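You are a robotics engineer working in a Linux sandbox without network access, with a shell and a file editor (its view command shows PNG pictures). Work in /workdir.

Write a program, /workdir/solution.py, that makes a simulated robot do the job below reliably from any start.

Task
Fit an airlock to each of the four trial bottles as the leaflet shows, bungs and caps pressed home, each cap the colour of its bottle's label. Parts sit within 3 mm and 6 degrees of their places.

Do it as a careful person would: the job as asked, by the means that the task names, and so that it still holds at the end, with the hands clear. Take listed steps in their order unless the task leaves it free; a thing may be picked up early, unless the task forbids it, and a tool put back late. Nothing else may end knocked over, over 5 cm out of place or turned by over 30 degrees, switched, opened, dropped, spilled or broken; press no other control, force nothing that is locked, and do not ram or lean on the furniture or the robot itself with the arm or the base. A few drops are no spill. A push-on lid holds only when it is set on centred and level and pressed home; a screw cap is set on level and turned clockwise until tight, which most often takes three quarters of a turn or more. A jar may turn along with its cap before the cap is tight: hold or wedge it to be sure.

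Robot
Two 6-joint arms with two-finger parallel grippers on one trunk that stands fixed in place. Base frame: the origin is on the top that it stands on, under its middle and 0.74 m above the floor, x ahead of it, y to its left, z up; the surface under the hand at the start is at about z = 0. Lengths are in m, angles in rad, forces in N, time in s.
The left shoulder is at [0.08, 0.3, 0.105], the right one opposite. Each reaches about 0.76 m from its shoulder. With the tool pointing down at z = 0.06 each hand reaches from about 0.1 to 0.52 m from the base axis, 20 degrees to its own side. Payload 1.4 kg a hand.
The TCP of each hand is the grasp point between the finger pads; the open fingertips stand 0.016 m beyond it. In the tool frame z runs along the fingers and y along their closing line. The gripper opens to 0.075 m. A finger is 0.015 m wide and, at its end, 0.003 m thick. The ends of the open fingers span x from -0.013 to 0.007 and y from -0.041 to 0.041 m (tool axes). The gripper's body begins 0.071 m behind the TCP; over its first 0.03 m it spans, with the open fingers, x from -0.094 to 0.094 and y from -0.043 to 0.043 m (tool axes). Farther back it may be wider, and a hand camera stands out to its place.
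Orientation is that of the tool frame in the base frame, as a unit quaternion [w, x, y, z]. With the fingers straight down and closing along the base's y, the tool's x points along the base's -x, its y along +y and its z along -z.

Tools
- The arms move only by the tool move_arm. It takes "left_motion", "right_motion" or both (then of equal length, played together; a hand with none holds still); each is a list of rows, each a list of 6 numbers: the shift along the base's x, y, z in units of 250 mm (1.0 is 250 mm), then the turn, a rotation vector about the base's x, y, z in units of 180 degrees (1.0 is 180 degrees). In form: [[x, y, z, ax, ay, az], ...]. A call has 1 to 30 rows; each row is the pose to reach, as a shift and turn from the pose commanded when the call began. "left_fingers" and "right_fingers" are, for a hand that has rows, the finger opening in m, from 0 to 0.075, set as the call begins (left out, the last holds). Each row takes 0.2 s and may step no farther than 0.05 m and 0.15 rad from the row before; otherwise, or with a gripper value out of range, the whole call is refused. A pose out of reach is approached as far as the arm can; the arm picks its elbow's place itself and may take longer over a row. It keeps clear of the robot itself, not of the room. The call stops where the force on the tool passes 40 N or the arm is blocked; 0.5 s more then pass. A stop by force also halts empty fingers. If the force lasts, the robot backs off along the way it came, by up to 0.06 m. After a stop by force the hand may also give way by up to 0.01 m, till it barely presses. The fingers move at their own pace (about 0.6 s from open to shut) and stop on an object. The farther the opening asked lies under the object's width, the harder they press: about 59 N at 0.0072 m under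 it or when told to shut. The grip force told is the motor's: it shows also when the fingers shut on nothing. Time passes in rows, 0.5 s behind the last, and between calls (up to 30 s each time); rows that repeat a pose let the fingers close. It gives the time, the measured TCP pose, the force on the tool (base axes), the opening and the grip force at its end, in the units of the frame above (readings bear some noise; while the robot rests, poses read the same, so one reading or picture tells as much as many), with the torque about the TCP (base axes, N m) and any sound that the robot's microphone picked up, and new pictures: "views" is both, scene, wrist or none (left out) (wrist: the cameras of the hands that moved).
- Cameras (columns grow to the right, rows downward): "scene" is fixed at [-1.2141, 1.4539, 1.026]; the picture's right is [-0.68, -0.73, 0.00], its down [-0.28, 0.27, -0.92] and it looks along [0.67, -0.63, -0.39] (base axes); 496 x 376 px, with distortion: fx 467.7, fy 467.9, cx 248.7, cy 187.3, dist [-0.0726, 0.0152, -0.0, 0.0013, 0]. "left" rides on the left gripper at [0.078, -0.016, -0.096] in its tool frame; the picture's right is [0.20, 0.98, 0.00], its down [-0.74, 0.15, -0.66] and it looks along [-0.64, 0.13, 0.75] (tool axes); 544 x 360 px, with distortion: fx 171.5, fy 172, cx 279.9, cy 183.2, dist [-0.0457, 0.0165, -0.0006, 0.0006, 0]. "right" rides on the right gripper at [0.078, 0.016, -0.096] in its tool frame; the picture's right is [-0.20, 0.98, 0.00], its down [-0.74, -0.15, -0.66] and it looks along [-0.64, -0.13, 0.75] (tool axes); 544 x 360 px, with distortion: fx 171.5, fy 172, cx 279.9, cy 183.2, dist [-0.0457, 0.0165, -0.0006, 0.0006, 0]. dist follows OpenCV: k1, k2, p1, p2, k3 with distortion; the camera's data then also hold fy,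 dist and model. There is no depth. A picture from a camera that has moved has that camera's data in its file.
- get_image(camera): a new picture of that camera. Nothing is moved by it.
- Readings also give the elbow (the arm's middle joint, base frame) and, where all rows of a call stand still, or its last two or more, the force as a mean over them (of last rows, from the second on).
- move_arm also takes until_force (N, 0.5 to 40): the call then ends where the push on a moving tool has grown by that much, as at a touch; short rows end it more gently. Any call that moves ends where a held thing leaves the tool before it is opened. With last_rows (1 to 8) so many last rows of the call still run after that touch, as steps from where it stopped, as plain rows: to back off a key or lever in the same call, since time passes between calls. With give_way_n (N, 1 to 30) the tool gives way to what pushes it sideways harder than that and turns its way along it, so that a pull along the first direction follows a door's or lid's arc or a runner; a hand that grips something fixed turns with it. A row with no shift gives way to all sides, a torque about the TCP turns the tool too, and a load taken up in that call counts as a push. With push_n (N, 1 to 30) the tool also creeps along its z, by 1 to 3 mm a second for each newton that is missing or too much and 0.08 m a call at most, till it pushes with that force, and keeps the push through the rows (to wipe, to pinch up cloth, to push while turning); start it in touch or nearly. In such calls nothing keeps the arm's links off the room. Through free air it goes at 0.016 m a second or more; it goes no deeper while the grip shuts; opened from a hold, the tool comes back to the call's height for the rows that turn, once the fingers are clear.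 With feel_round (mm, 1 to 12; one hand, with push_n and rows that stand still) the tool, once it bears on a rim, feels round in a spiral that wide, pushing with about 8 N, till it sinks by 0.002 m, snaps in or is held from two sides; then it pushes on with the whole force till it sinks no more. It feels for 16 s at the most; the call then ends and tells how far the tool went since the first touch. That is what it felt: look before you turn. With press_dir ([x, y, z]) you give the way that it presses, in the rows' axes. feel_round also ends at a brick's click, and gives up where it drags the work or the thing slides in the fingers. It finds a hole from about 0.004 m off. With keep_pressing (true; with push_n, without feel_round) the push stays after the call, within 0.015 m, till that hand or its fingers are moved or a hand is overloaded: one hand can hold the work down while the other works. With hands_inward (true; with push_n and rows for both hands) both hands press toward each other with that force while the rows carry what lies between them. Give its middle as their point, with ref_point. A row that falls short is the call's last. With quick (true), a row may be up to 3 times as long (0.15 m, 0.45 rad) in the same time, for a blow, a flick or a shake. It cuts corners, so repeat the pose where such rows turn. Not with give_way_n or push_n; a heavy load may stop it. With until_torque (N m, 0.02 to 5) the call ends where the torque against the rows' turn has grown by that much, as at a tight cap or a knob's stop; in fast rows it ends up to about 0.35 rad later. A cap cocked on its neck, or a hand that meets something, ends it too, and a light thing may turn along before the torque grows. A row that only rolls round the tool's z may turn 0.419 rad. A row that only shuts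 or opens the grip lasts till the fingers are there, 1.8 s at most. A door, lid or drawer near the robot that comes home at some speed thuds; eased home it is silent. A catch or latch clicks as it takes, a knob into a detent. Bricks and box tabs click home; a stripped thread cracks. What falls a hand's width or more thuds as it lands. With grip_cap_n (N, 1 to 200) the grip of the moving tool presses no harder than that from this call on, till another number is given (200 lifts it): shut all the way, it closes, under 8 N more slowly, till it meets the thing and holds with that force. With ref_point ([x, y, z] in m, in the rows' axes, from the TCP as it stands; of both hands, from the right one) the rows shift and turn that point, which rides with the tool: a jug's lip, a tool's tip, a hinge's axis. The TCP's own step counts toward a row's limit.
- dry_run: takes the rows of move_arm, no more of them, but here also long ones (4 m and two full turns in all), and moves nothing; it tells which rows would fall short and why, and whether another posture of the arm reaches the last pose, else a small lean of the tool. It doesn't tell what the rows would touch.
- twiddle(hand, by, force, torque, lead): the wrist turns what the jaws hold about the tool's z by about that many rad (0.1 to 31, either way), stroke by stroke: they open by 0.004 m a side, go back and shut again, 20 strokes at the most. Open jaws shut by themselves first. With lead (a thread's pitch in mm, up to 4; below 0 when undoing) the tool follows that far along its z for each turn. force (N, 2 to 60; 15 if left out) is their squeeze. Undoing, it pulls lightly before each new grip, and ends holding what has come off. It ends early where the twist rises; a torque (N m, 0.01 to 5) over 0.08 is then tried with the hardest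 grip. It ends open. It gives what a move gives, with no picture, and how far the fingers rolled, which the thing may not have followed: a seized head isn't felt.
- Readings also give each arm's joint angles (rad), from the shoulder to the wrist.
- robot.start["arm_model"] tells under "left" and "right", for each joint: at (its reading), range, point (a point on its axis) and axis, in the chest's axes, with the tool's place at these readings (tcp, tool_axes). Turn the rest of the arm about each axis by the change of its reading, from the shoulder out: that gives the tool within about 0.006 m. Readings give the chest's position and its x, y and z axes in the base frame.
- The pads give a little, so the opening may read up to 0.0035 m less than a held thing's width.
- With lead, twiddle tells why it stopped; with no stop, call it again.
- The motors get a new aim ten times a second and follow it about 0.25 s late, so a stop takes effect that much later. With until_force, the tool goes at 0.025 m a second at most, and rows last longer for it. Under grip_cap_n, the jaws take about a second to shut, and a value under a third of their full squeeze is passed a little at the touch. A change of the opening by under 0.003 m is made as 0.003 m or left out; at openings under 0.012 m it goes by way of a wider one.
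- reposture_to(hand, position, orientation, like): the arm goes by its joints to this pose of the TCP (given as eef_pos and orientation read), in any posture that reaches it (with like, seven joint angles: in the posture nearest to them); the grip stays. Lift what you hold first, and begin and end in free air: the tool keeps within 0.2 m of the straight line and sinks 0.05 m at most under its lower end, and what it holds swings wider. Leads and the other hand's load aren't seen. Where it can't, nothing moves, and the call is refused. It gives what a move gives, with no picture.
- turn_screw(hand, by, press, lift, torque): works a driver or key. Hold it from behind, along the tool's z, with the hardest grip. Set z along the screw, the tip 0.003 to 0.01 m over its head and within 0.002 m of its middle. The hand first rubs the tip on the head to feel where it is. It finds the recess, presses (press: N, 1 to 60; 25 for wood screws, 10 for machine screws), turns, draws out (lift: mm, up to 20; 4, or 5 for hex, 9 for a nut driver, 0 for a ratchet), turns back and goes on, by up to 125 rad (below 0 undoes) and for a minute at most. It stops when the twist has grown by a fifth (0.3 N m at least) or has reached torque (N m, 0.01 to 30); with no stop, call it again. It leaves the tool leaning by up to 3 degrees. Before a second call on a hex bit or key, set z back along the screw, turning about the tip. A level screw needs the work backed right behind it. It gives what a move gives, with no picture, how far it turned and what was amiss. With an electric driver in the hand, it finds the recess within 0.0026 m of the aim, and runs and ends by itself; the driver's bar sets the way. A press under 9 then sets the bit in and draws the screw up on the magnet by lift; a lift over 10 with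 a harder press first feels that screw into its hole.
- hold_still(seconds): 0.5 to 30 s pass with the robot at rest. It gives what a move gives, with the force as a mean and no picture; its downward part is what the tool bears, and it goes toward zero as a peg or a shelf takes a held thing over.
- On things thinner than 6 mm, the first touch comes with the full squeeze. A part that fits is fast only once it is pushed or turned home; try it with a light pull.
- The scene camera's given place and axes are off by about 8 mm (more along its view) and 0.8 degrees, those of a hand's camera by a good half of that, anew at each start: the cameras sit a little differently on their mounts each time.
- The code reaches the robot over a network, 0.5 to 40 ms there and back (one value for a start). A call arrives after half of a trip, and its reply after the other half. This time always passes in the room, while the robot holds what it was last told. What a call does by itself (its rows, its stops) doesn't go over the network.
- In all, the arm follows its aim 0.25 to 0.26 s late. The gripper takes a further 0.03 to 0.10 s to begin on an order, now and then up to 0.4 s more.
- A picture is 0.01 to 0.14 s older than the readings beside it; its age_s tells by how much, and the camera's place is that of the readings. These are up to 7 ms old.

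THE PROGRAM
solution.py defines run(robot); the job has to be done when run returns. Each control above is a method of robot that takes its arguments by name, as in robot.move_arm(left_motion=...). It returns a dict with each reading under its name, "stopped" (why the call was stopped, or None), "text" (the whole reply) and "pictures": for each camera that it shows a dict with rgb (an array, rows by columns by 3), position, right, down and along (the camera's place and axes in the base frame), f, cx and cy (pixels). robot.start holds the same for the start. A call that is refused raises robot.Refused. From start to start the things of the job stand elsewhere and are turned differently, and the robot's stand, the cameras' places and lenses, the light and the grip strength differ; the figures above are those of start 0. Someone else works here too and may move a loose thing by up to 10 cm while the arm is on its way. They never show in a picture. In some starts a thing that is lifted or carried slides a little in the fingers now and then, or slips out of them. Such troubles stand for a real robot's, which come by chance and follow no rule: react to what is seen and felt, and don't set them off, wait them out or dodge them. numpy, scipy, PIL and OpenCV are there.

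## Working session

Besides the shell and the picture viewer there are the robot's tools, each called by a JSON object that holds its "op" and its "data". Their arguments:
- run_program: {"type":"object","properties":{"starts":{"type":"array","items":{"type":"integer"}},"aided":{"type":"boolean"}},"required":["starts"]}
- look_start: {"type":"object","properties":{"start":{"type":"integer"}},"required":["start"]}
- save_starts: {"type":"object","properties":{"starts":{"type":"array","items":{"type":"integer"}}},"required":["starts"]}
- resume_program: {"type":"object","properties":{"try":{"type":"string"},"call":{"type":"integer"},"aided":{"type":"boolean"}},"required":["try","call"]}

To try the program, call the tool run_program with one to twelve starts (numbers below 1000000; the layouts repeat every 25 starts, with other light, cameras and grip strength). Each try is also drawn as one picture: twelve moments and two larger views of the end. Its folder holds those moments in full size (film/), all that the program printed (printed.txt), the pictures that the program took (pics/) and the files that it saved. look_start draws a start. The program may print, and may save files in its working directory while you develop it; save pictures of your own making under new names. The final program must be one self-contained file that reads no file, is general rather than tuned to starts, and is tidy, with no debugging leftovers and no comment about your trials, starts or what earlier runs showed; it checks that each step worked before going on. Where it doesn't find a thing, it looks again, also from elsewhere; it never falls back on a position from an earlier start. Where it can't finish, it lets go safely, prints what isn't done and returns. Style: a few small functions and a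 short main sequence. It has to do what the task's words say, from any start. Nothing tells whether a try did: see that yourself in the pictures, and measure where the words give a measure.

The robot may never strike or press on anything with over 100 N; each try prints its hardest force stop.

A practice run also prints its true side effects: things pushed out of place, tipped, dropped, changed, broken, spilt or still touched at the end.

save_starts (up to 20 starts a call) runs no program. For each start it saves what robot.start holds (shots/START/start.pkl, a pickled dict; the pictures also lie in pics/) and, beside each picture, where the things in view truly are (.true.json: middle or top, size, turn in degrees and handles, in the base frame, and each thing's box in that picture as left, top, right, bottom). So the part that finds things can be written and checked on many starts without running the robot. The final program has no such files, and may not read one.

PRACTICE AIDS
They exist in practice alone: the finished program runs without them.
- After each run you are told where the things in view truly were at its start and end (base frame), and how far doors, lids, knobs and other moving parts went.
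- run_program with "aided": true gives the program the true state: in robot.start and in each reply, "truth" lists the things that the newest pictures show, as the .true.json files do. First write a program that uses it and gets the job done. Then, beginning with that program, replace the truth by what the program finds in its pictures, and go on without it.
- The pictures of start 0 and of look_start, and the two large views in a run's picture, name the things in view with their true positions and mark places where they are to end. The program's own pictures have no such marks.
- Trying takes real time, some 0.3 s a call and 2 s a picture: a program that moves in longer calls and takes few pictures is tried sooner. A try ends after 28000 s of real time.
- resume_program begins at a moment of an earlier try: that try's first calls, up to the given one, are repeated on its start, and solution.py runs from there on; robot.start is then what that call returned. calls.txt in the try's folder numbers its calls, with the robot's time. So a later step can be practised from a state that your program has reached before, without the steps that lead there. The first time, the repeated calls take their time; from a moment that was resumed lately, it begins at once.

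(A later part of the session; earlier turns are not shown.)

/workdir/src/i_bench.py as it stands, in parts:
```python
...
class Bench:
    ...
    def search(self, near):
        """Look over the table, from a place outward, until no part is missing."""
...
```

{"op": "run_program", "data": {"starts": [100,106,109,112,108,115,117,120,121,123,124,104], "aided": true}}

```text
start 100: the program ran to its end; ended at 1293 s after 669 calls; force stops 0; side effects: none; picture: runs/036_start100/film.png
truly, at the start (base frame, m): airlock body middle [0.222, 0.349, 0.026], turned 114.0 degrees; inner cup middle [0.2, -0.14, 0.028], turned -4.0 degrees; airlock body middle [0.388, 0.338, 0.026], turned 116.0 degrees; inner cup middle [0.216, -0.195, 0.028], turned 38.0 degrees; airlock body middle [0.491, 0.381, 0.026], turned -9.0 degrees; inner cup middle [0.372, -0.251, 0.028], turned -95.0 degrees; airlock body middle [0.525, 0.288, 0.046], turned -82.0 degrees; inner cup middle [0.273, -0.201, 0.028], turned 163.0 degrees; bored bung middle [0.17, 0.3, 0.016], turned -94.0 degrees; red airlock cap middle [0.484, -0.393, 0.013], turned -30.0 degrees; bored bung middle [0.261, 0.232, 0.025], turned 80.0 degrees; yellow airlock cap middle [0.277, -0.386, 0.015], turned 110.0 degrees; bored bung middle [0.325, 0.375, 0.025], turned 72.0 degrees; green airlock cap middle [0.278, -0.292, 0.017], turned -125.0 degrees; bored bung middle [0.349, 0.279, 0.025], turned 17.0 degrees; blue airlock cap middle [0.369, -0.335, 0.017], turned -32.0 degrees
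truly, at the end (base frame, m): airlock body middle [0.295, 0.04, 0.181], turned 57.0 degrees; inner cup middle [0.295, 0.04, 0.197], turned 6.0 degrees; airlock body middle [0.295, 0.12, 0.181], turned 111.0 degrees; inner cup middle [0.296, -0.04, 0.197], turned 78.0 degrees; airlock body middle [0.295, -0.04, 0.181], turned 74.0 degrees; airlock body middle [0.295, -0.12, 0.181], turned -164.0 degrees; inner cup middle [0.295, 0.119, 0.197], turned 149.0 degrees; bored bung middle [0.295, 0.12, 0.146], turned 1.0 degrees; red airlock cap middle [0.295, 0.12, 0.224], turned 125.0 degrees; bored bung middle [0.295, -0.04, 0.146], turned 62.0 degrees; yellow airlock cap middle [0.295, 0.04, 0.224], turned -91.0 degrees; bored bung middle [0.295, -0.12, 0.146], turned 24.0 degrees; green airlock cap middle [0.295, -0.04, 0.224], turned -32.0 degrees; bored bung middle [0.295, 0.04, 0.146], turned 30.0 degrees
calls 669 time 1293 cpu 107 fitted 16

start 106: the program ran to its end; ended at 1211 s after 647 calls; force stops 0; side effects: none; picture: runs/036_start106/film.png
truly, at the start (base frame, m): airlock body middle [0.215, 0.416, 0.026], turned 65.0 degrees; inner cup middle [0.387, -0.19, 0.028], turned 146.0 degrees; airlock body middle [0.306, 0.408, 0.026], turned 3.0 degrees; inner cup middle [0.309, -0.18, 0.028], turned -85.0 degrees; airlock body middle [0.177, 0.279, 0.017], turned -101.0 degrees; inner cup middle [0.286, -0.224, 0.028], turned 163.0 degrees; airlock body middle [0.497, 0.368, 0.026], turned -120.0 degrees; inner cup middle [0.218, -0.064, 0.028], turned 59.0 degrees; bored bung middle [0.364, 0.448, 0.015], turned -148.0 degrees; red airlock cap middle [0.465, -0.175, 0.017], turned -90.0 degrees; bored bung middle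 [0.329, 0.291, 0.025], turned -101.0 degrees; yellow airlock cap middle [0.243, -0.32, 0.017], turned 39.0 degrees; bored bung middle [0.417, 0.459, 0.016], turned -180.0 degrees; green airlock cap middle [0.483, -0.296, 0.017], turned -144.0 degrees; bored bung middle [0.201, 0.161, 0.025], turned -71.0 degrees; blue airlock cap middle [0.404, -0.253, 0.017], turned -128.0 degrees
truly, at the end (base frame, m): airlock body middle [0.295, 0.01, 0.181], turned 76.0 degrees; inner cup middle [0.296, -0.071, 0.197], turned 176.0 degrees; airlock body middle [0.295, -0.07, 0.181], turned 85.0 degrees; inner cup middle [0.294, 0.089, 0.197], turned -128.0 degrees; airlock body middle [0.295, 0.17, 0.181], turned -51.0 degrees; inner cup middle [0.295, 0.009, 0.197], turned -156.0 degrees; airlock body middle [0.295, 0.09, 0.181], turned -3.0 degrees; inner cup middle [0.296, 0.17, 0.197], turned 109.0 degrees; bored bung middle [0.295, 0.09, 0.146], turned 170.0 degrees; red airlock cap middle [0.295, 0.17, 0.224], turned 6.0 degrees; bored bung middle [0.295, 0.01, 0.146], turned -21.0 degrees; yellow airlock cap middle [0.295, 0.09, 0.224], turned 166.0 degrees; bored bung middle [0.295, 0.17, 0.146], turned 167.0 degrees; green airlock cap middle [0.295, 0.01, 0.224], turned -85.0 degrees; bored bung middle [0.295, -0.07, 0.146], turned -153.0 degrees; blue airlock cap middle [0.295, -0.07, 0.224], turned -69.0 degrees
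calls 647 time 1211 cpu 92 fitted 16

start 109: the program ran to its end; ended at 1386 s after 733 calls; force stops 0; side effects: none; picture: runs/036_start109/film.png
truly, at the start (base frame, m): airlock body middle [0.474, 0.402, 0.026], turned -136.0 degrees; inner cup middle [0.206, 0.152, 0.028], turned -149.0 degrees; airlock body middle [0.328, 0.413, 0.026], turned -48.0 degrees; inner cup middle [0.319, -0.215, 0.028], turned 97.0 degrees; airlock body middle [0.256, 0.424, 0.026], turned -103.0 degrees; inner cup middle [0.166, -0.067, 0.01], turned 89.0 degrees; airlock body middle [0.566, 0.368, 0.017], turned -47.0 degrees; inner cup middle [0.447, -0.315, 0.028], turned 139.0 degrees; bored bung middle [0.226, 0.308, 0.025], turned -46.0 degrees; red airlock cap middle [0.371, -0.227, 0.017], turned 84.0 degrees; bored bung middle [0.373, 0.487, 0.016], turned -145.0 degrees; yellow airlock cap middle [0.348, -0.304, 0.017], turned -118.0 degrees; bored bung middle [0.284, 0.283, 0.025], turned 169.0 degrees; green airlock cap middle [0.248, -0.312, 0.017], turned 151.0 degrees; bored bung middle [0.294, 0.351, 0.025], turned 24.0 degrees; blue airlock cap middle [0.455, -0.237, 0.017], turned 135.0 degrees
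truly, at the end (base frame, m): airlock body middle [0.295, -0.07, 0.181], turned 102.0 degrees; airlock body middle [0.295, 0.09, 0.181], turned -95.0 degrees; airlock body middle [0.295, 0.01, 0.181], turned 74.0 degrees; inner cup middle [0.295, 0.169, 0.197], turned -126.0 degrees; airlock body middle [0.295, 0.17, 0.181], turned 175.0 degrees; bored bung middle [0.295, -0.07, 0.146], turned -88.0 degrees; red airlock cap middle [0.295, 0.17, 0.224], turned 69.0 degrees; bored bung middle [0.295, 0.17, 0.146], turned 20.0 degrees; yellow airlock cap middle [0.295, 0.09, 0.224], turned -76.0 degrees; bored bung middle [0.295, 0.09, 0.146], turned -113.0 degrees; green airlock cap middle [0.295, 0.01, 0.224], turned -133.0 degrees; bored bung middle [0.295, 0.01, 0.146], turned 101.0 degrees; blue airlock cap middle [0.295, -0.07, 0.224], turned -152.0 degrees; yeast trial stand middle [0.295, 0.05, 0.078], turned -90.0 degrees; black work board middle [0.355, 0.05, 0.018], turned -90.0 degrees
calls 733 time 1386 cpu 96 fitted 16

start 112: the program ran to its end; ended at 1304 s after 680 calls; force stops 0; side effects: none; picture: runs/036_start112/film.png
truly, at the start (base frame, m): airlock body middle [0.137, 0.211, 0.046], turned -14.0 degrees; inner cup middle [0.166, -0.175, 0.028], turned 157.0 degrees; airlock body middle [0.47, 0.21, 0.046], turned 20.0 degrees; inner cup middle [0.194, -0.364, 0.028], turned -115.0 degrees; airlock body middle [0.436, 0.31, 0.026], turned -70.0 degrees; airlock body middle [0.157, 0.118, 0.026], turned 1.0 degrees; inner cup middle [0.219, -0.41, 0.028], turned -22.0 degrees; red airlock cap middle [0.35, -0.277, 0.017], turned -144.0 degrees; bored bung middle [0.354, 0.31, 0.025], turned -56.0 degrees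; yellow airlock cap middle [0.203, -0.27, 0.017], turned 60.0 degrees; bored bung middle [0.309, 0.24, 0.025], turned -152.0 degrees; green airlock cap middle [0.358, -0.407, 0.017], turned -41.0 degrees; bored bung middle [0.287, 0.313, 0.025], turned 69.0 degrees; blue airlock cap middle [0.272, -0.343, 0.017], turned -88.0 degrees; yeast trial stand middle [0.245, -0.05, 0.078], turned -90.0 degrees; black work board middle [0.305, -0.05, 0.018], turned -90.0 degrees
truly, at the end (base frame, m): airlock body middle [0.245, -0.17, 0.181], turned -53.0 degrees; inner cup middle [0.246, -0.092, 0.197], turned -114.0 degrees; airlock body middle [0.245, -0.09, 0.181], turned -47.0 degrees; inner cup middle [0.246, 0.069, 0.197], turned -66.0 degrees; airlock body middle [0.245, -0.01, 0.181], turned -27.0 degrees; inner cup middle [0.245, -0.17, 0.197], turned -114.0 degrees; airlock body middle [0.245, 0.07, 0.181], turned -2.0 degrees; inner cup middle [0.246, -0.009, 0.197], turned 68.0 degrees; bored bung middle [0.245, 0.07, 0.146], turned -180.0 degrees; red airlock cap middle [0.245, 0.07, 0.224], turned -120.0 degrees; bored bung middle [0.245, -0.09, 0.146], turned -136.0 degrees; yellow airlock cap middle [0.245, -0.01, 0.224], turned 59.0 degrees; bored bung middle [0.245, -0.01, 0.146], turned 118.0 degrees; green airlock cap middle [0.245, -0.09, 0.224], turned 28.0 degrees; bored bung middle [0.245, -0.17, 0.146], turned 25.0 degrees; blue airlock cap middle [0.245, -0.17, 0.224], turned -124.0 degrees
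calls 680 time 1304 cpu 87 fitted 16

start 108: the program ran to its end; ended at 1272 s after 660 calls; force stops 0; side effects: none; picture: runs/036_start108/film.png
truly, at the start (base frame, m): airlock body middle [0.396, 0.44, 0.046], turned -76.0 degrees; inner cup middle [0.2, -0.083, 0.028], turned 47.0 degrees; inner cup middle [0.327, -0.323, 0.028], turned -25.0 degrees; airlock body middle [0.471, 0.424, 0.026], turned -42.0 degrees; inner cup middle [0.244, -0.179, 0.028], turned -180.0 degrees; airlock body middle [0.564, 0.417, 0.017], turned 142.0 degrees; inner cup middle [0.322, -0.2, 0.028], turned 106.0 degrees; bored bung middle [0.235, 0.393, 0.025], turned -6.0 degrees; red airlock cap middle [0.395, -0.315, 0.017], turned 1.0 degrees; bored bung middle [0.323, 0.352, 0.025], turned -1.0 degrees; yellow airlock cap middle [0.238, -0.27, 0.017], turned 68.0 degrees; green airlock cap middle [0.487, -0.185, 0.017], turned -160.0 degrees; bored bung middle [0.305, 0.445, 0.016], turned -6.0 degrees; blue airlock cap middle [0.501, -0.288, 0.017], turned -20.0 degrees; black work board middle [0.355, 0.05, 0.018], turned -90.0 degrees; yeast trial stand middle [0.295, 0.05, 0.078], turned -90.0 degrees
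truly, at the end (base frame, m): airlock body middle [0.295, -0.07, 0.181], turned -96.0 degrees; inner cup middle [0.295, 0.009, 0.197], turned 125.0 degrees; airlock body middle [0.295, 0.17, 0.181], turned -152.0 degrees; airlock body middle [0.295, 0.01, 0.181], turned 103.0 degrees; inner cup middle [0.295, 0.169, 0.197], turned 140.0 degrees; airlock body middle [0.295, 0.09, 0.181], turned 146.0 degrees; inner cup middle [0.295, 0.09, 0.197], turned 134.0 degrees; bored bung middle [0.295, 0.09, 0.146], turned -151.0 degrees; red airlock cap middle [0.295, 0.17, 0.224], turned 30.0 degrees; bored bung middle [0.295, 0.01, 0.146], turned -21.0 degrees; yellow airlock cap middle [0.295, 0.09, 0.224], turned 178.0 degrees; bored bung middle [0.295, -0.07, 0.146], turned -157.0 degrees; green airlock cap middle [0.295, 0.01, 0.224], turned 173.0 degrees; bored bung middle [0.295, 0.17, 0.146], turned -154.0 degrees; blue airlock cap middle [0.295, -0.07, 0.224], turned -34.0 degrees; yeast trial stand middle [0.295, 0.05, 0.078], turned -90.0 degrees
calls 660 time 1272 cpu 106 fitted 16

start 115: the program ran to its end; ended at 1258 s after 663 calls; force stops 0; side effects: none; picture: runs/036_start115/film.png
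truly, at the start (base frame, m): airlock body middle [0.307, 0.223, 0.026], turned -59.0 degrees; inner cup middle [0.172, -0.119, 0.01], turned 91.0 degrees; inner cup middle [0.307, -0.315, 0.028], turned 118.0 degrees; airlock body middle [0.465, 0.225, 0.056], turned -90.0 degrees; inner cup middle [0.234, -0.307, 0.028], turned -174.0 degrees; airlock body middle [0.576, 0.332, 0.017], turned -39.0 degrees; inner cup middle [0.243, -0.24, 0.028], turned -99.0 degrees; red airlock cap middle [0.369, -0.268, 0.017], turned 130.0 degrees; bored bung middle [0.201, 0.148, 0.025], turned 109.0 degrees; yellow airlock cap middle [0.244, -0.364, 0.017], turned -8.0 degrees; bored bung middle [0.313, 0.345, 0.025], turned 178.0 degrees; green airlock cap middle [0.207, -0.172, 0.017], turned -70.0 degrees; bored bung middle [0.415, 0.334, 0.025], turned -159.0 degrees; blue airlock cap middle [0.391, -0.362, 0.017], turned 42.0 degrees; black work board middle [0.355, 0.0, 0.018], turned -90.0 degrees; airlock leaflet middle [0.63, -0.11, 0.133], turned -90.0 degrees
truly, at the end (base frame, m): airlock body middle [0.295, 0.04, 0.181], turned 111.0 degrees; inner cup middle [0.295, 0.12, 0.197], turned -36.0 degrees; airlock body middle [0.295, -0.12, 0.181], turned 114.0 degrees; inner cup middle [0.295, -0.04, 0.197], turned 147.0 degrees; airlock body middle [0.295, -0.04, 0.181], turned -70.0 degrees; inner cup middle [0.295, -0.121, 0.197], turned 127.0 degrees; airlock body middle [0.295, 0.12, 0.181], turned -158.0 degrees; inner cup middle [0.296, 0.04, 0.197], turned -137.0 degrees; bored bung middle [0.295, 0.12, 0.146], turned -66.0 degrees; red airlock cap middle [0.295, 0.12, 0.224], turned 100.0 degrees; bored bung middle [0.295, -0.12, 0.146], turned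 97.0 degrees; yellow airlock cap middle [0.295, 0.04, 0.224], turned 21.0 degrees; bored bung middle [0.295, -0.04, 0.146], turned 75.0 degrees; green airlock cap middle [0.295, -0.04, 0.224], turned 1.0 degrees; bored bung middle [0.295, 0.04, 0.146], turned 40.0 degrees; blue airlock cap middle [0.295, -0.12, 0.224], turned 76.0 degrees
calls 663 time 1258 cpu 105 fitted 16

start 117: the program ran to its end; ended at 1356 s after 669 calls; force stops 0; side effects: none; picture: runs/036_start117/film.png
truly, at the start (base frame, m): airlock body middle [0.273, 0.321, 0.026], turned 47.0 degrees; inner cup middle [0.26, -0.152, 0.028], turned -121.0 degrees; airlock body middle [0.219, 0.41, 0.026], turned 32.0 degrees; inner cup middle [0.44, -0.355, 0.019], turned -48.0 degrees; airlock body middle [0.446, 0.436, 0.046], turned 117.0 degrees; inner cup middle [0.247, -0.234, 0.028], turned 108.0 degrees; airlock body middle [0.579, 0.319, 0.017], turned -63.0 degrees; inner cup middle [0.233, -0.314, 0.028], turned -15.0 degrees; bored bung middle [0.336, 0.378, 0.025], turned 171.0 degrees; red airlock cap middle [0.205, -0.065, 0.017], turned 67.0 degrees; yellow airlock cap middle [0.376, -0.179, 0.017], turned 95.0 degrees; bored bung middle [0.513, 0.365, 0.025], turned -98.0 degrees; green airlock cap middle [0.51, -0.296, 0.017], turned 15.0 degrees; bored bung middle [0.167, 0.326, 0.015], turned 128.0 degrees; blue airlock cap middle [0.331, -0.3, 0.017], turned -173.0 degrees; black work board middle [0.355, 0.05, 0.018], turned -90.0 degrees
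truly, at the end (base frame, m): airlock body middle [0.295, 0.09, 0.181], turned 98.0 degrees; inner cup middle [0.296, 0.088, 0.197], turned -131.0 degrees; airlock body middle [0.295, 0.01, 0.181], turned -13.0 degrees; inner cup middle [0.295, -0.071, 0.197], turned 121.0 degrees; airlock body middle [0.295, -0.07, 0.181], turned 142.0 degrees; inner cup middle [0.296, 0.17, 0.197], turned 119.0 degrees; airlock body middle [0.295, 0.17, 0.181], turned -59.0 degrees; inner cup middle [0.296, 0.01, 0.197], turned 144.0 degrees; bored bung middle [0.295, -0.07, 0.146], turned 76.0 degrees; red airlock cap middle [0.295, 0.17, 0.224], turned 16.0 degrees; bored bung middle [0.295, 0.09, 0.146], turned 155.0 degrees; yellow airlock cap middle [0.295, 0.09, 0.224], turned 68.0 degrees; bored bung middle [0.295, 0.01, 0.146], turned 131.0 degrees; green airlock cap middle [0.295, 0.01, 0.224], turned 160.0 degrees; bored bung middle [0.295, 0.17, 0.146], turned -34.0 degrees; blue airlock cap middle [0.295, -0.07, 0.224], turned 168.0 degrees
calls 669 time 1356 cpu 117 fitted 16

start 120: the program ran to its end; ended at 1503 s after 746 calls; force stops 0; side effects: none; picture: runs/036_start120/film.png
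truly, at the start (base frame, m): airlock body middle [0.339, 0.388, 0.026], turned -8.0 degrees; inner cup middle [0.239, -0.237, 0.028], turned -39.0 degrees; airlock body middle [0.553, 0.373, 0.017], turned -58.0 degrees; inner cup middle [0.207, -0.096, 0.028], turned -153.0 degrees; airlock body middle [0.562, 0.335, 0.017], turned -54.0 degrees; inner cup middle [0.397, -0.194, 0.028], turned -6.0 degrees; airlock body middle [0.514, 0.456, 0.026], turned -60.0 degrees; inner cup middle [0.551, -0.264, 0.01], turned 93.0 degrees; bored bung middle [0.28, 0.335, 0.025], turned -168.0 degrees; red airlock cap middle [0.407, -0.292, 0.013], turned 137.0 degrees; bored bung middle [0.218, 0.434, 0.025], turned 42.0 degrees; yellow airlock cap middle [0.257, -0.29, 0.014], turned -1.0 degrees; bored bung middle [0.322, 0.464, 0.025], turned -168.0 degrees; green airlock cap middle [0.513, -0.172, 0.017], turned -150.0 degrees; bored bung middle [0.172, 0.361, 0.015], turned -96.0 degrees; blue airlock cap middle [0.188, -0.022, 0.014], turned -11.0 degrees
truly, at the end (base frame, m): airlock body middle [0.295, 0.06, 0.181], turned 60.0 degrees; airlock body middle [0.295, 0.14, 0.181], turned -87.0 degrees; airlock body middle [0.295, 0.22, 0.181], turned -149.0 degrees; airlock body middle [0.295, -0.02, 0.181], turned 84.0 degrees; inner cup middle [0.295, 0.22, 0.197], turned 142.0 degrees; bored bung middle [0.295, 0.14, 0.146], turned -84.0 degrees; red airlock cap middle [0.295, 0.22, 0.224], turned -82.0 degrees; bored bung middle [0.295, 0.06, 0.146], turned -129.0 degrees; yellow airlock cap middle [0.295, 0.14, 0.224], turned 158.0 degrees; bored bung middle [0.295, -0.02, 0.146], turned -141.0 degrees; green airlock cap middle [0.295, 0.06, 0.224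], turned 175.0 degrees; bored bung middle [0.295, 0.22, 0.146], turned 120.0 degrees; blue airlock cap middle [0.295, -0.02, 0.224], turned -85.0 degrees; yeast trial stand middle [0.295, 0.1, 0.078], turned -90.0 degrees; black work board middle [0.355, 0.1, 0.018], turned -90.0 degrees
calls 746 time 1503 cpu 125 fitted 16

start 121: the program ran to its end; ended at 1305 s after 653 calls; force stops 0; side effects: none; picture: runs/036_start121/film.png
truly, at the start (base frame, m): airlock body middle [0.312, 0.342, 0.046], turned -14.0 degrees; inner cup middle [0.168, -0.251, 0.028], turned -29.0 degrees; airlock body middle [0.504, 0.261, 0.017], turned -49.0 degrees; inner cup middle [0.496, -0.435, 0.01], turned 80.0 degrees; airlock body middle [0.204, 0.218, 0.026], turned 134.0 degrees; inner cup middle [0.352, -0.455, 0.01], turned 177.0 degrees; airlock body middle [0.41, 0.343, 0.046], turned -53.0 degrees; inner cup middle [0.395, -0.27, 0.028], turned 168.0 degrees; bored bung middle [0.116, 0.034, 0.016], turned -85.0 degrees; red airlock cap middle [0.256, -0.405, 0.017], turned 135.0 degrees; bored bung middle [0.216, 0.292, 0.025], turned 67.0 degrees; yellow airlock cap middle [0.415, -0.378, 0.017], turned 149.0 degrees; bored bung middle [0.281, 0.198, 0.025], turned -143.0 degrees; green airlock cap middle [0.448, -0.311, 0.017], turned -110.0 degrees; bored bung middle [0.285, 0.281, 0.025], turned -173.0 degrees; blue airlock cap middle [0.214, -0.307, 0.017], turned 67.0 degrees
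truly, at the end (base frame, m): airlock body middle [0.245, -0.17, 0.181], turned 4.0 degrees; inner cup middle [0.247, -0.09, 0.197], turned 22.0 degrees; airlock body middle [0.245, 0.07, 0.181], turned -169.0 degrees; inner cup middle [0.247, 0.07, 0.197], turned -174.0 degrees; airlock body middle [0.245, -0.01, 0.181], turned 45.0 degrees; inner cup middle [0.244, -0.01, 0.197], turned -126.0 degrees; airlock body middle [0.245, -0.09, 0.181], turned -85.0 degrees; inner cup middle [0.245, -0.17, 0.197], turned -111.0 degrees; bored bung middle [0.245, 0.07, 0.146], turned 117.0 degrees; red airlock cap middle [0.245, 0.07, 0.224], turned 158.0 degrees; bored bung middle [0.245, -0.09, 0.146], turned 41.0 degrees; yellow airlock cap middle [0.245, -0.01, 0.224], turned -162.0 degrees; bored bung middle [0.245, -0.17, 0.146], turned -142.0 degrees; green airlock cap middle [0.245, -0.09, 0.224], turned -130.0 degrees; bored bung middle [0.245, -0.01, 0.146], turned 136.0 degrees; blue airlock cap middle [0.245, -0.17, 0.224], turned 40.0 degrees
calls 653 time 1305 cpu 115 fitted 16

start 123: the program ran to its end; ended at 1272 s after 655 calls; force stops 0; side effects: none; picture: runs/036_start123/film.png
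truly, at the start (base frame, m): airlock body middle [0.247, 0.178, 0.026], turned -15.0 degrees; inner cup middle [0.441, -0.392, 0.028], turned 160.0 degrees; airlock body middle [0.268, 0.343, 0.046], turned -111.0 degrees; inner cup middle [0.24, -0.267, 0.028], turned 1.0 degrees; airlock body middle [0.254, 0.273, 0.026], turned -91.0 degrees; inner cup middle [0.325, -0.383, 0.028], turned -115.0 degrees; airlock body middle [0.433, 0.304, 0.026], turned 60.0 degrees; inner cup middle [0.281, -0.31, 0.028], turned 14.0 degrees; bored bung middle [0.331, 0.313, 0.025], turned 43.0 degrees; red airlock cap middle [0.459, -0.311, 0.017], turned -174.0 degrees; bored bung middle [0.544, 0.276, 0.016], turned -79.0 degrees; yellow airlock cap middle [0.237, -0.398, 0.017], turned 91.0 degrees; bored bung middle [0.205, 0.142, 0.025], turned -178.0 degrees; green airlock cap middle [0.386, -0.41, 0.017], turned -24.0 degrees; bored bung middle [0.494, 0.325, 0.025], turned -141.0 degrees; blue airlock cap middle [0.377, -0.317, 0.017], turned -135.0 degrees
truly, at the end (base frame, m): airlock body middle [0.295, 0.07, 0.181], turned 48.0 degrees; airlock body middle [0.295, -0.17, 0.181], turned -102.0 degrees; inner cup middle [0.296, 0.071, 0.197], turned -20.0 degrees; airlock body middle [0.295, -0.01, 0.181], turned -38.0 degrees; inner cup middle [0.295, -0.09, 0.197], turned -16.0 degrees; airlock body middle [0.295, -0.09, 0.181], turned 70.0 degrees; inner cup middle [0.295, -0.01, 0.197], turned -46.0 degrees; bored bung middle [0.295, -0.01, 0.146], turned -32.0 degrees; red airlock cap middle [0.295, 0.07, 0.224], turned 176.0 degrees; bored bung middle [0.295, 0.07, 0.146], turned -155.0 degrees; yellow airlock cap middle [0.295, -0.01, 0.224], turned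 128.0 degrees; bored bung middle [0.295, -0.17, 0.146], turned -105.0 degrees; green airlock cap middle [0.295, -0.09, 0.224], turned 22.0 degrees; bored bung middle [0.295, -0.09, 0.146], turned 82.0 degrees; blue airlock cap middle [0.295, -0.17, 0.224], turned -85.0 degrees; yeast trial stand middle [0.295, -0.05, 0.078], turned -90.0 degrees
calls 655 time 1272 cpu 110 fitted 16

start 124: the program ran to its end; ended at 1253 s after 638 calls; force stops 0; side effects: none; picture: runs/036_start124/film.png
truly, at the start (base frame, m): airlock body middle [0.156, 0.211, 0.017], turned -28.0 degrees; airlock body middle [0.351, 0.33, 0.026], turned -48.0 degrees; inner cup middle [0.254, -0.423, 0.028], turned -7.0 degrees; airlock body middle [0.452, 0.307, 0.026], turned -146.0 degrees; inner cup middle [0.407, -0.277, 0.028], turned 23.0 degrees; airlock body middle [0.523, 0.228, 0.027], turned 116.0 degrees; inner cup middle [0.275, -0.303, 0.028], turned -25.0 degrees; bored bung middle [0.203, 0.092, 0.025], turned 136.0 degrees; red airlock cap middle [0.337, -0.271, 0.017], turned 125.0 degrees; bored bung middle [0.172, 0.277, 0.015], turned -126.0 degrees; yellow airlock cap middle [0.486, -0.418, 0.017], turned 23.0 degrees; bored bung middle [0.285, 0.284, 0.025], turned -46.0 degrees; green airlock cap middle [0.495, -0.335, 0.017], turned -117.0 degrees; bored bung middle [0.343, 0.23, 0.025], turned -89.0 degrees; blue airlock cap middle [0.381, -0.364, 0.017], turned 47.0 degrees; yeast trial stand middle [0.295, -0.05, 0.078], turned -90.0 degrees
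truly, at the end (base frame, m): airlock body middle [0.295, -0.09, 0.181], turned -29.0 degrees; inner cup middle [0.296, -0.089, 0.197], turned -180.0 degrees; airlock body middle [0.295, 0.07, 0.181], turned 115.0 degrees; inner cup middle [0.295, -0.009, 0.197], turned 114.0 degrees; airlock body middle [0.295, -0.17, 0.181], turned 55.0 degrees; inner cup middle [0.296, 0.071, 0.197], turned 32.0 degrees; airlock body middle [0.295, -0.01, 0.181], turned -152.0 degrees; bored bung middle [0.295, -0.17, 0.146], turned -139.0 degrees; red airlock cap middle [0.295, 0.07, 0.224], turned 103.0 degrees; bored bung middle [0.295, 0.07, 0.146], turned 17.0 degrees; yellow airlock cap middle [0.295, -0.01, 0.224], turned 100.0 degrees; bored bung middle [0.295, -0.01, 0.146], turned -171.0 degrees; green airlock cap middle [0.295, -0.09, 0.224], turned -155.0 degrees; bored bung middle [0.295, -0.09, 0.146], turned -163.0 degrees; blue airlock cap middle [0.295, -0.17, 0.224], turned 107.0 degrees; yeast trial stand middle [0.295, -0.05, 0.078], turned -90.0 degrees
calls 638 time 1253 cpu 104 fitted 16

start 104: the program ran to its end; ended at 1482 s after 792 calls; force stops 0; side effects: none; picture: runs/036_start104/film.png
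truly, at the start (base frame, m): inner cup middle [0.393, -0.339, 0.028], turned -88.0 degrees; airlock body middle [0.48, 0.294, 0.026], turned 65.0 degrees; inner cup middle [0.535, -0.311, 0.01], turned 83.0 degrees; airlock body middle [0.336, 0.184, 0.026], turned 2.0 degrees; inner cup middle [0.317, -0.326, 0.028], turned -143.0 degrees; airlock body middle [0.418, 0.334, 0.025], turned -14.0 degrees; inner cup middle [0.462, -0.375, 0.028], turned -46.0 degrees; bored bung middle [0.325, 0.352, 0.015], turned -12.0 degrees; red airlock cap middle [0.339, -0.41, 0.017], turned -113.0 degrees; bored bung middle [0.333, 0.264, 0.025], turned -124.0 degrees; yellow airlock cap middle [0.201, -0.216, 0.017], turned 92.0 degrees; bored bung middle [0.177, 0.196, 0.015], turned 90.0 degrees; green airlock cap middle [0.418, -0.437, 0.014], turned -18.0 degrees; bored bung middle [0.236, 0.325, 0.025], turned -55.0 degrees; blue airlock cap middle [0.235, -0.336, 0.017], turned 36.0 degrees; yeast trial stand middle [0.295, -0.05, 0.078], turned -90.0 degrees
truly, at the end (base frame, m): airlock body middle [0.295, -0.17, 0.181], turned 85.0 degrees; airlock body middle [0.295, -0.01, 0.181], turned 75.0 degrees; inner cup middle [0.294, 0.069, 0.197], turned 43.0 degrees; airlock body middle [0.295, 0.07, 0.181], turned 4.0 degrees; inner cup middle [0.295, -0.01, 0.197], turned -103.0 degrees; airlock body middle [0.295, -0.09, 0.181], turned -74.0 degrees; bored bung middle [0.295, -0.01, 0.146], turned 129.0 degrees; red airlock cap middle [0.295, 0.07, 0.224], turned -48.0 degrees; bored bung middle [0.295, -0.09, 0.146], turned -123.0 degrees; yellow airlock cap middle [0.295, -0.01, 0.224], turned 171.0 degrees; bored bung middle [0.295, 0.07, 0.146], turned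 -138.0 degrees; green airlock cap middle [0.295, -0.09, 0.224], turned 132.0 degrees; bored bung middle [0.295, -0.17, 0.146], turned -49.0 degrees; blue airlock cap middle [0.295, -0.17, 0.224], turned 28.0 degrees; yeast trial stand middle [0.295, -0.05, 0.078], turned -90.0 degrees
calls 792 time 1482 cpu 103 fitted 16
```

```bash
cd /workdir; python3 dev/sum.py 036; cat > tmp/off.py <<'E'
import re,glob,sys,numpy as np
emp=[];err=[];first=[];flk=0;none=0;tries=[]
for f in sorted(g for p in sys.argv[1].split(',') for g in glob.glob(f'runs/{p}*/trace.txt')):
    E=False;sc=[]
    for l in open(f):
        if 'EMPTY' in l: E=True
        if 'mouth' in l: sc.append(float(l.split()[-1]))
        if 'FLICK' in l: flk+=1
        if 'OFFSET' in l:
            if E: emp+=sc
            else:
                tries.append(len(sc)); first.append(sc[-1] if sc else 0)
                m=re.search(r'OFFSET \[(.*?)\] true \[(.*?)\]',l)
                if m:
                    a,b=np.array(m[1].split(),float),np.array(m[2].split(),float); err.append(a-b[:2])
                    if np.hypot(*err[-1])>1: print(f[5:17],l.strip(),sc)
                else: print(f[5:17],l.strip(),sc)
            E=False;sc=[]
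err=np.array(err);print('empty',len(emp),np.sort(emp)[-8:]);print('n',len(err),'err sd',err.std(0).round(2),'mean',err.mean(0).round(2),'flick rounds',flk,'views',np.bincount(tries),'scores',np.percentile(first,[0,10,50]))
E
python3 tmp/off.py 036; grep -h "EXAMINE" runs/036*/trace.txt | cut -c1-150 | head -60
```

```text
start100 c666 fit 16 slidefail 0 regrip 0 detour 2 replan 1 looks 3 alone 0 cups [0,-1] [0,0] [1,0] [0,0] rack 0 0 -90.0
      c333 1x the body has not stayed in its place
start104 c789 fit 16 slidefail 0 regrip 0 detour 3 replan 0 looks 2 alone 0 cups [-1,-1] [0,0] [0,0] [0,1] rack 0 0 -90.0
start106 c644 fit 16 slidefail 0 regrip 0 detour 2 replan 2 looks 2 alone 0 cups [1,0] [-1,-1] [0,-1] [1,-1] rack 0 0 -90.0
start108 c657 fit 16 slidefail 0 regrip 0 detour 2 replan 0 looks 2 alone 0 cups [0,-1] [0,0] [0,-1] [0,-1] rack 0 0 -90.0
start109 c728 fit 16 slidefail 1 regrip 0 detour 2 replan 0 looks 3 alone 0 cups [0,-1] [1,-1] [0,0] [0,-1] rack 0 0 -90.0
      c119 1x the bung is not where it was seen
start112 c676 fit 16 slidefail 0 regrip 0 detour 0 replan 0 looks 2 alone 0 cups [1,-1] [1,1] [1,-2] [0,0] rack 0 0 -90.0
start115 c660 fit 16 slidefail 0 regrip 0 detour 2 replan 0 looks 3 alone 0 cups [0,0] [1,0] [0,0] [0,-1] rack 0 0 -90.0
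      c406 1x the cup is not where it was seen
start117 c666 fit 16 slidefail 0 regrip 0 detour 3 replan 2 looks 3 alone 0 cups [1,0] [1,-2] [1,0] [0,-1] rack 0 0 -90.0
      c550 1x the cap is not where it was seen
start120 c743 fit 16 slidefail 8 regrip 0 detour 5 replan 2 looks 2 alone 0 cups [0,0] [1,0] [1,0] [1,0] rack
      c32 2x the right arm was held up: it fell short
start121 c650 fit 16 slidefail 3 regrip 0 detour 4 replan 0 looks 2 alone 0 cups [2,0] [-1,0] [2,0] [0,0] rack 0 0 -90.0
start123 c652 fit 16 slidefail 0 regrip 0 detour 3 replan 0 looks 2 alone 0 cups [1,1] [0,0] [0,0] [0,0] rack 0 0 -90.0
start124 c635 fit 16 slidefail 0 regrip 0 detour 2 replan 0 looks 2 alone 0 cups [1,1] [0,1] [1,1] [1,1] rack 0 0 -90.0
036_start104 c494 t933   OFFSET [-5.  -0.6] true [  0.  -1. 197.] [0.5]
036_start104 c525 t974   OFFSET [-0.4 -4.4] true [  2.   0. 197.] [0.57]
036_start108 c542 t1039   OFFSET [-1.  -0.8] true [  0.  -1. 197.] [0.75]
036_start112 c445 t868   OFFSET [ 0.2 -1.2] true [  1.  -2. 197.] [0.96]
036_start123 c499 t966   OFFSET [0.  0.4] true [  1.   0. 197.] [0.6]
036_start124 c528 t1039   OFFSET [0.  0.4] true [  1.   0. 197.] [0.62]
empty 192 [0.25 0.29 0.3  0.3  0.32 0.33 0.34 0.35]
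n 74 err sd [0.69 0.63] mean [-0.38  0.16] flick rounds 26 views [ 0 70  4] scores [0.41  0.553 0.825]
c155 t283   EXAMINE bung 0.78 [-0.8 -0.5  0.3] err [0.5 1.1 0.3] tilt 72.1/74 true [-111.  277.   24.]
c298 t558   EXAMINE body 0.31 [-0.9 -0.4  0. ] err [37.4 14.7 -0. ] tilt 90.0/90 true [-21. 329.  26.]
c360 t700   EXAMINE body 0.72 [0.5 0.9 0. ] err [ 0.3  0.5 -0. ] tilt 90.0/90 true [-93. 285.  26.]
c305 t610   EXAMINE body 0.58 [-1.  0.  0.] err [-0.6  2.1 -0.2] tilt 90.0/90 true [-24. 453.  17.]
c434 t822   EXAMINE cup 0.72 [ 0. -0.  1.] err [ 0.8 -0.7 -0. ] tilt 0.0/0 true [  38. -289.   28.]
c623 t1150   EXAMINE cup 0.47 [ 1. -0.  0.] err [ 2.5 -1.   1. ] tilt 90.0/89 true [ 180. -261.   10.]
c326 t610   EXAMINE body 0.61 [-0.8  0.6  0. ] err [-0.4  1.7 -0.2] tilt 89.9/90 true [-171.  442.   17.]
c267 t514   EXAMINE body 0.52 [-0.8  0.7 -0. ] err [-0.3  2.5 -0.1] tilt 90.0/90 true [-85. 450.  17.]
c327 t638   EXAMINE body 0.51 [-1. -0.  0.] err [-0.   1.6 -0.2] tilt 89.9/90 true [-175.  439.   17.]
c168 t315   EXAMINE bung 0.81 [ 0.9 -0.3  0. ] err [-0.4  0.9  0.1] tilt 89.8/90 true [-42. 267.  25.]
c348 t663   EXAMINE body 0.74 [ 0.5 -0.9  0. ] err [1.9 1.4 0. ] tilt 90.0/90 true [ 18. 448.  17.]
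c555 t1051   EXAMINE cup 0.68 [-1. -0.  0.] err [0.5 0.9 1. ] tilt 90.0/89 true [-189. -117.   10.]
c262 t492   EXAMINE body 0.76 [-0.8 -0.6 -0. ] err [ 0.2  0.3 -0.2] tilt 90.0/90 true [-71. 286.  26.]
c324 t624   EXAMINE body 0.68 [ 0.5 -0.9  0. ] err [ 0.7  0.5 -0. ] tilt 90.0/90 true [ 26. 449.  17.]
c527 t976   EXAMINE cup 0.66 [-1. -0. -0.] err [-0.7  1.6  0.9] tilt 90.0/89 true [-183. -119.   10.]
c169 t346   EXAMINE bung 0.76 [-0.8  0.6  0.3] err [-0.2  0.7  0.3] tilt 72.0/74 true [-33. 341.  24.]
c230 t462   EXAMINE body 0.63 [-1.  0. -0.] err [-0.2  1.6 -0. ] tilt 90.0/90 true [-25. 450.  17.]
c332 t681   EXAMINE body 0.66 [ 0.5 -0.9  0. ] err [ 0.5  2.1 -0. ] tilt 90.0/90 true [ 15. 444.  17.]
c378 t780   EXAMINE cup 0.51 [0. 0. 1.] err [ 0.7 -0.8  0. ] tilt 0.1/0 true [  85. -405.   19.]
c149 t285   EXAMINE bung 0.72 [-0.8 -0.6  0.3] err [-0.4  0.8  0.3] tilt 72.2/74 true [-97. 277.  24.]
c266 t543   EXAMINE body 0.65 [ 0.9 -0.3  0. ] err [ 0.8  0.9 -0.1] tilt 90.0/90 true [-72. 283.  26.]
c320 t662   EXAMINE body 0.68 [-0.2 -1.   0. ] err [ 0.8  0.4 -0. ] tilt 90.0/90 true [ 82. 105.  26.]
c517 t1050   EXAMINE cup 0.55 [1.  0.1 0. ] err [1.7 0.6 1. ] tilt 90.0/89 true [ 196. -364.   10.]
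c168 t342   EXAMINE bung 0.83 [-0.1 -1.   0. ] err [1.3 0.8 0.3] tilt 90.0/90 true [65. 87. 25.]
c439 t884   EXAMINE cup 0.78 [ 1.  -0.2  0. ] err [ 2.7 -2.4  1. ] tilt 90.0/89 true [ 191. -385.   10.]
c444 t900   EXAMINE cup 0.69 [ 0. -1.  0.] err [ 0.  -1.9  1. ] tilt 90.0/89 true [  47. -405.   10.]
c112 t218   EXAMINE bung 0.81 [-0. -0.  1.] err [-0.9 -0.1 -0.5] tilt 0.0/0 true [-24. 363.  25.]
c156 t297   EXAMINE bung 0.86 [-0.3  0.9  0.1] err [0.4 1.8 0.2] tilt 84.6/90 true [ 18. 449.  16.]
c282 t549   EXAMINE body 0.69 [-1. -0.  0.] err [ 1.3  1.6 -0. ] tilt 90.0/90 true [  6. 446.  17.]
c342 t668   EXAMINE body 0.79 [-0.2  1.  -0. ] err [ 0.8  0.6 -0. ] tilt 90.0/90 true [-88. 286.  26.]
c170 t334   EXAMINE bung 0.74 [-0.1 -0.9  0.3] err [-1.4  0.8  0.3] tilt 72.0/74 true [-110.  334.   24.]
c245 t487   EXAMINE body 0.61 [ 0.5  0.9 -0. ] err [-0.   1.4 -0. ] tilt 90.0/90 true [-219.  -15.   17.]
```

```bash
cd /workdir && grep -v "view \|press\|mouth\|EMPTY\|OFFSET" runs/036_start100/trace.txt | awk -F'[c ]' '$2>=278 && $2<=385' | cut -c1-170; echo; grep -B3 -A3 "slide False" runs/036_start120/trace.txt | grep -v "view " | cut -c1-170;  echo; grep -B3 -A3 "slide False" runs/036_start121/trace.txt | grep -v "view " | cut -c1-170; awk -F'[c ]' '$2>=490 && $2<=580' runs/036_start104/trace.txt | cut -c1-120
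```

```text
c284 t534   confirm 0.58
c293 t550 FIT body True
c293 t550 plan left body [ 33.2 338.3  26. ] tilt 90 pitch 90 merit 0.65 goal
c298 t558   EXAMINE body 0.31 [-0.9 -0.4  0. ] err [37.4 14.7 -0. ] tilt 90.0/90 true [-21. 329.  26.]
c298 t558   close False 0.31 err [37.4 14.7 -0. ] tilt 90.0/90 true [-21. 329.  26.]
c298 t558 plan left body [ 16.4 343.7  26. ] tilt 90 pitch -50 merit 0.89 goal
c301 t564   close True 0.64 err [38.2 15.   0.1] tilt 89.9/90 true [-21. 329.  26.]
c306 t573   grab w 33.3 g 27
c314 t587   hand 2 1.02/0.92 [ 0.  -0.4 -0.4  0.3] err [ -0.4   2.  -39.3] tilt 1.2/178 true [-61. 119. 255.]
c317 t594   slide True [ 0.2  0.3 11.8]/1 [ 1.1  0.5 -0.1]/1
c333 t628 TROUBLE the body has not stayed in its place
c339 t638   missing 2 []
c339 t638 plan left body [-263.3   38.3   17. ] tilt 90 pitch 120 merit 0.40 DETOUR [-85. 285.  26.]
c345 t666   close True 0.65 err [-0.9 -1.7 -0.1] tilt 89.7/90 true [-259.   43.   17.]
c348 t672   grab w 32.6 g 28
c356 t692 plan left body [-85. 285.  26.] tilt 90 pitch 70 merit 0.84 goal
c360 t700   EXAMINE body 0.72 [0.5 0.9 0. ] err [ 0.3  0.5 -0. ] tilt 90.0/90 true [-93. 285.  26.]
c360 t700 plan left body [-92.7 285.5  26. ] tilt 90 pitch 70 merit 0.84 goal
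c363 t707   close True 0.73 err [-0.2  0.1 -0.1] tilt 90.0/90 true [-93. 285.  26.]
c366 t713   grab w 32.6 g 28
c374 t731   hand 2 0.92/0.92 [ 0.   0.  -0.7  0.4] err [-0.6 -0.1  0.5] tilt 1.3/1 true [-61. 120. 214.]
c379 t741   slide True [-0.2  0.  13. ]/1 [ 0.7 -0.3  1.3]/1

c596 t1204   grab w 40.1 g 24
c606 t1229   hand 2 1.26/1.46 [ 0.7  0.5 -4.9 -1.3] err [-0.8 -0.   0.1] tilt 1.0/1 true [-61. -43. 246.]
c611 t1240   slide False [ 1.   1.2 10.4]/2
c615 t1244   hand 2 1.45/1.46 [-0.1  0.1  0.2  0.1] err [0.  0.2 0.1] tilt 1.3/2 true [-59. -40. 243.]
c628 t1267   slide False [ 0.8  1.8 11. ]/3
c638 t1283   slide False [ 1.1  1.9 11. ]/4
c643 t1291   slide False [ 1.6  2.  10.9]/2
c648 t1300   slide False [ 0.6  2.7 10.8]/3
c657 t1314   slide False [ 0.8  1.6 10.9]/3
c663 t1324   slide False [ 2.3  2.6 10.4]/4
c668 t1332   slide False [ 0.6  0.9 11.1]/3
c673 t1338   hand 2 1.15/1.17 [-0.2 -0.1  0.3 -0.2] err [0.3 0.2 0.7] tilt 1.5/2 true [-58. -40. 241.]
c679 t1350   slide True [1.1 0.7 1.4]/1 [0.1 0.8 1.3]/1

c558 t1122   grab w 40.0 g 25
c566 t1137   hand 2 1.19/1.30 [ 1.1  0.4 -2.8  0.3] err [-0.8 -1.1  0.4] tilt 2.2/1 true [-63. -40. 245.]
c569 t1144   slide False [ 3.3  2.  11.6]/5
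c573 t1147   hand 2 1.15/1.21 [-0.2  0.4 -0.  -0.3] err [-0.4 -0.6  0.5] tilt 1.4/1 true [-60. -40. 243.]
c582 t1164   slide False [ 0.6  0.2 11.6]/6
c589 t1175   slide False [ 1.1  1.  11.4]/5
c593 t1182   slide True [1.5 0.1 2.7]/0 [ 1.5 -0.1  1.5]/2
c596 t1187   press True snap 10:224/13 15:220/16 0:225/2
c599 t1191 FIT green True
c492 t928   view right 0.05 [-105.5 -108.2  159.1] dq 1.5
c494 t933   mouth [-5.  -0.6] 0.50
c494 t933   OFFSET [-5.  -0.6] true [  0.  -1. 197.]
c494 t933   FLICK left 1.00
c523 t972   view right 0.13 [-132.7  -49.9  142. ] dq 1.0
c525 t974   mouth [-0.4 -4.4] 0.57
c525 t974   OFFSET [-0.4 -4.4] true [  2.   0. 197.]
c525 t974   FLICK right 1.00
c552 t1016   view right 0.15 [-95.6  38.7 111.4] dq 1.2
c554 t1020   mouth [2.  1.2] 0.91
c554 t1020   OFFSET [2.  1.2] true [  2.   1. 197.]
c554 t1020   FLICK left 1.00
```

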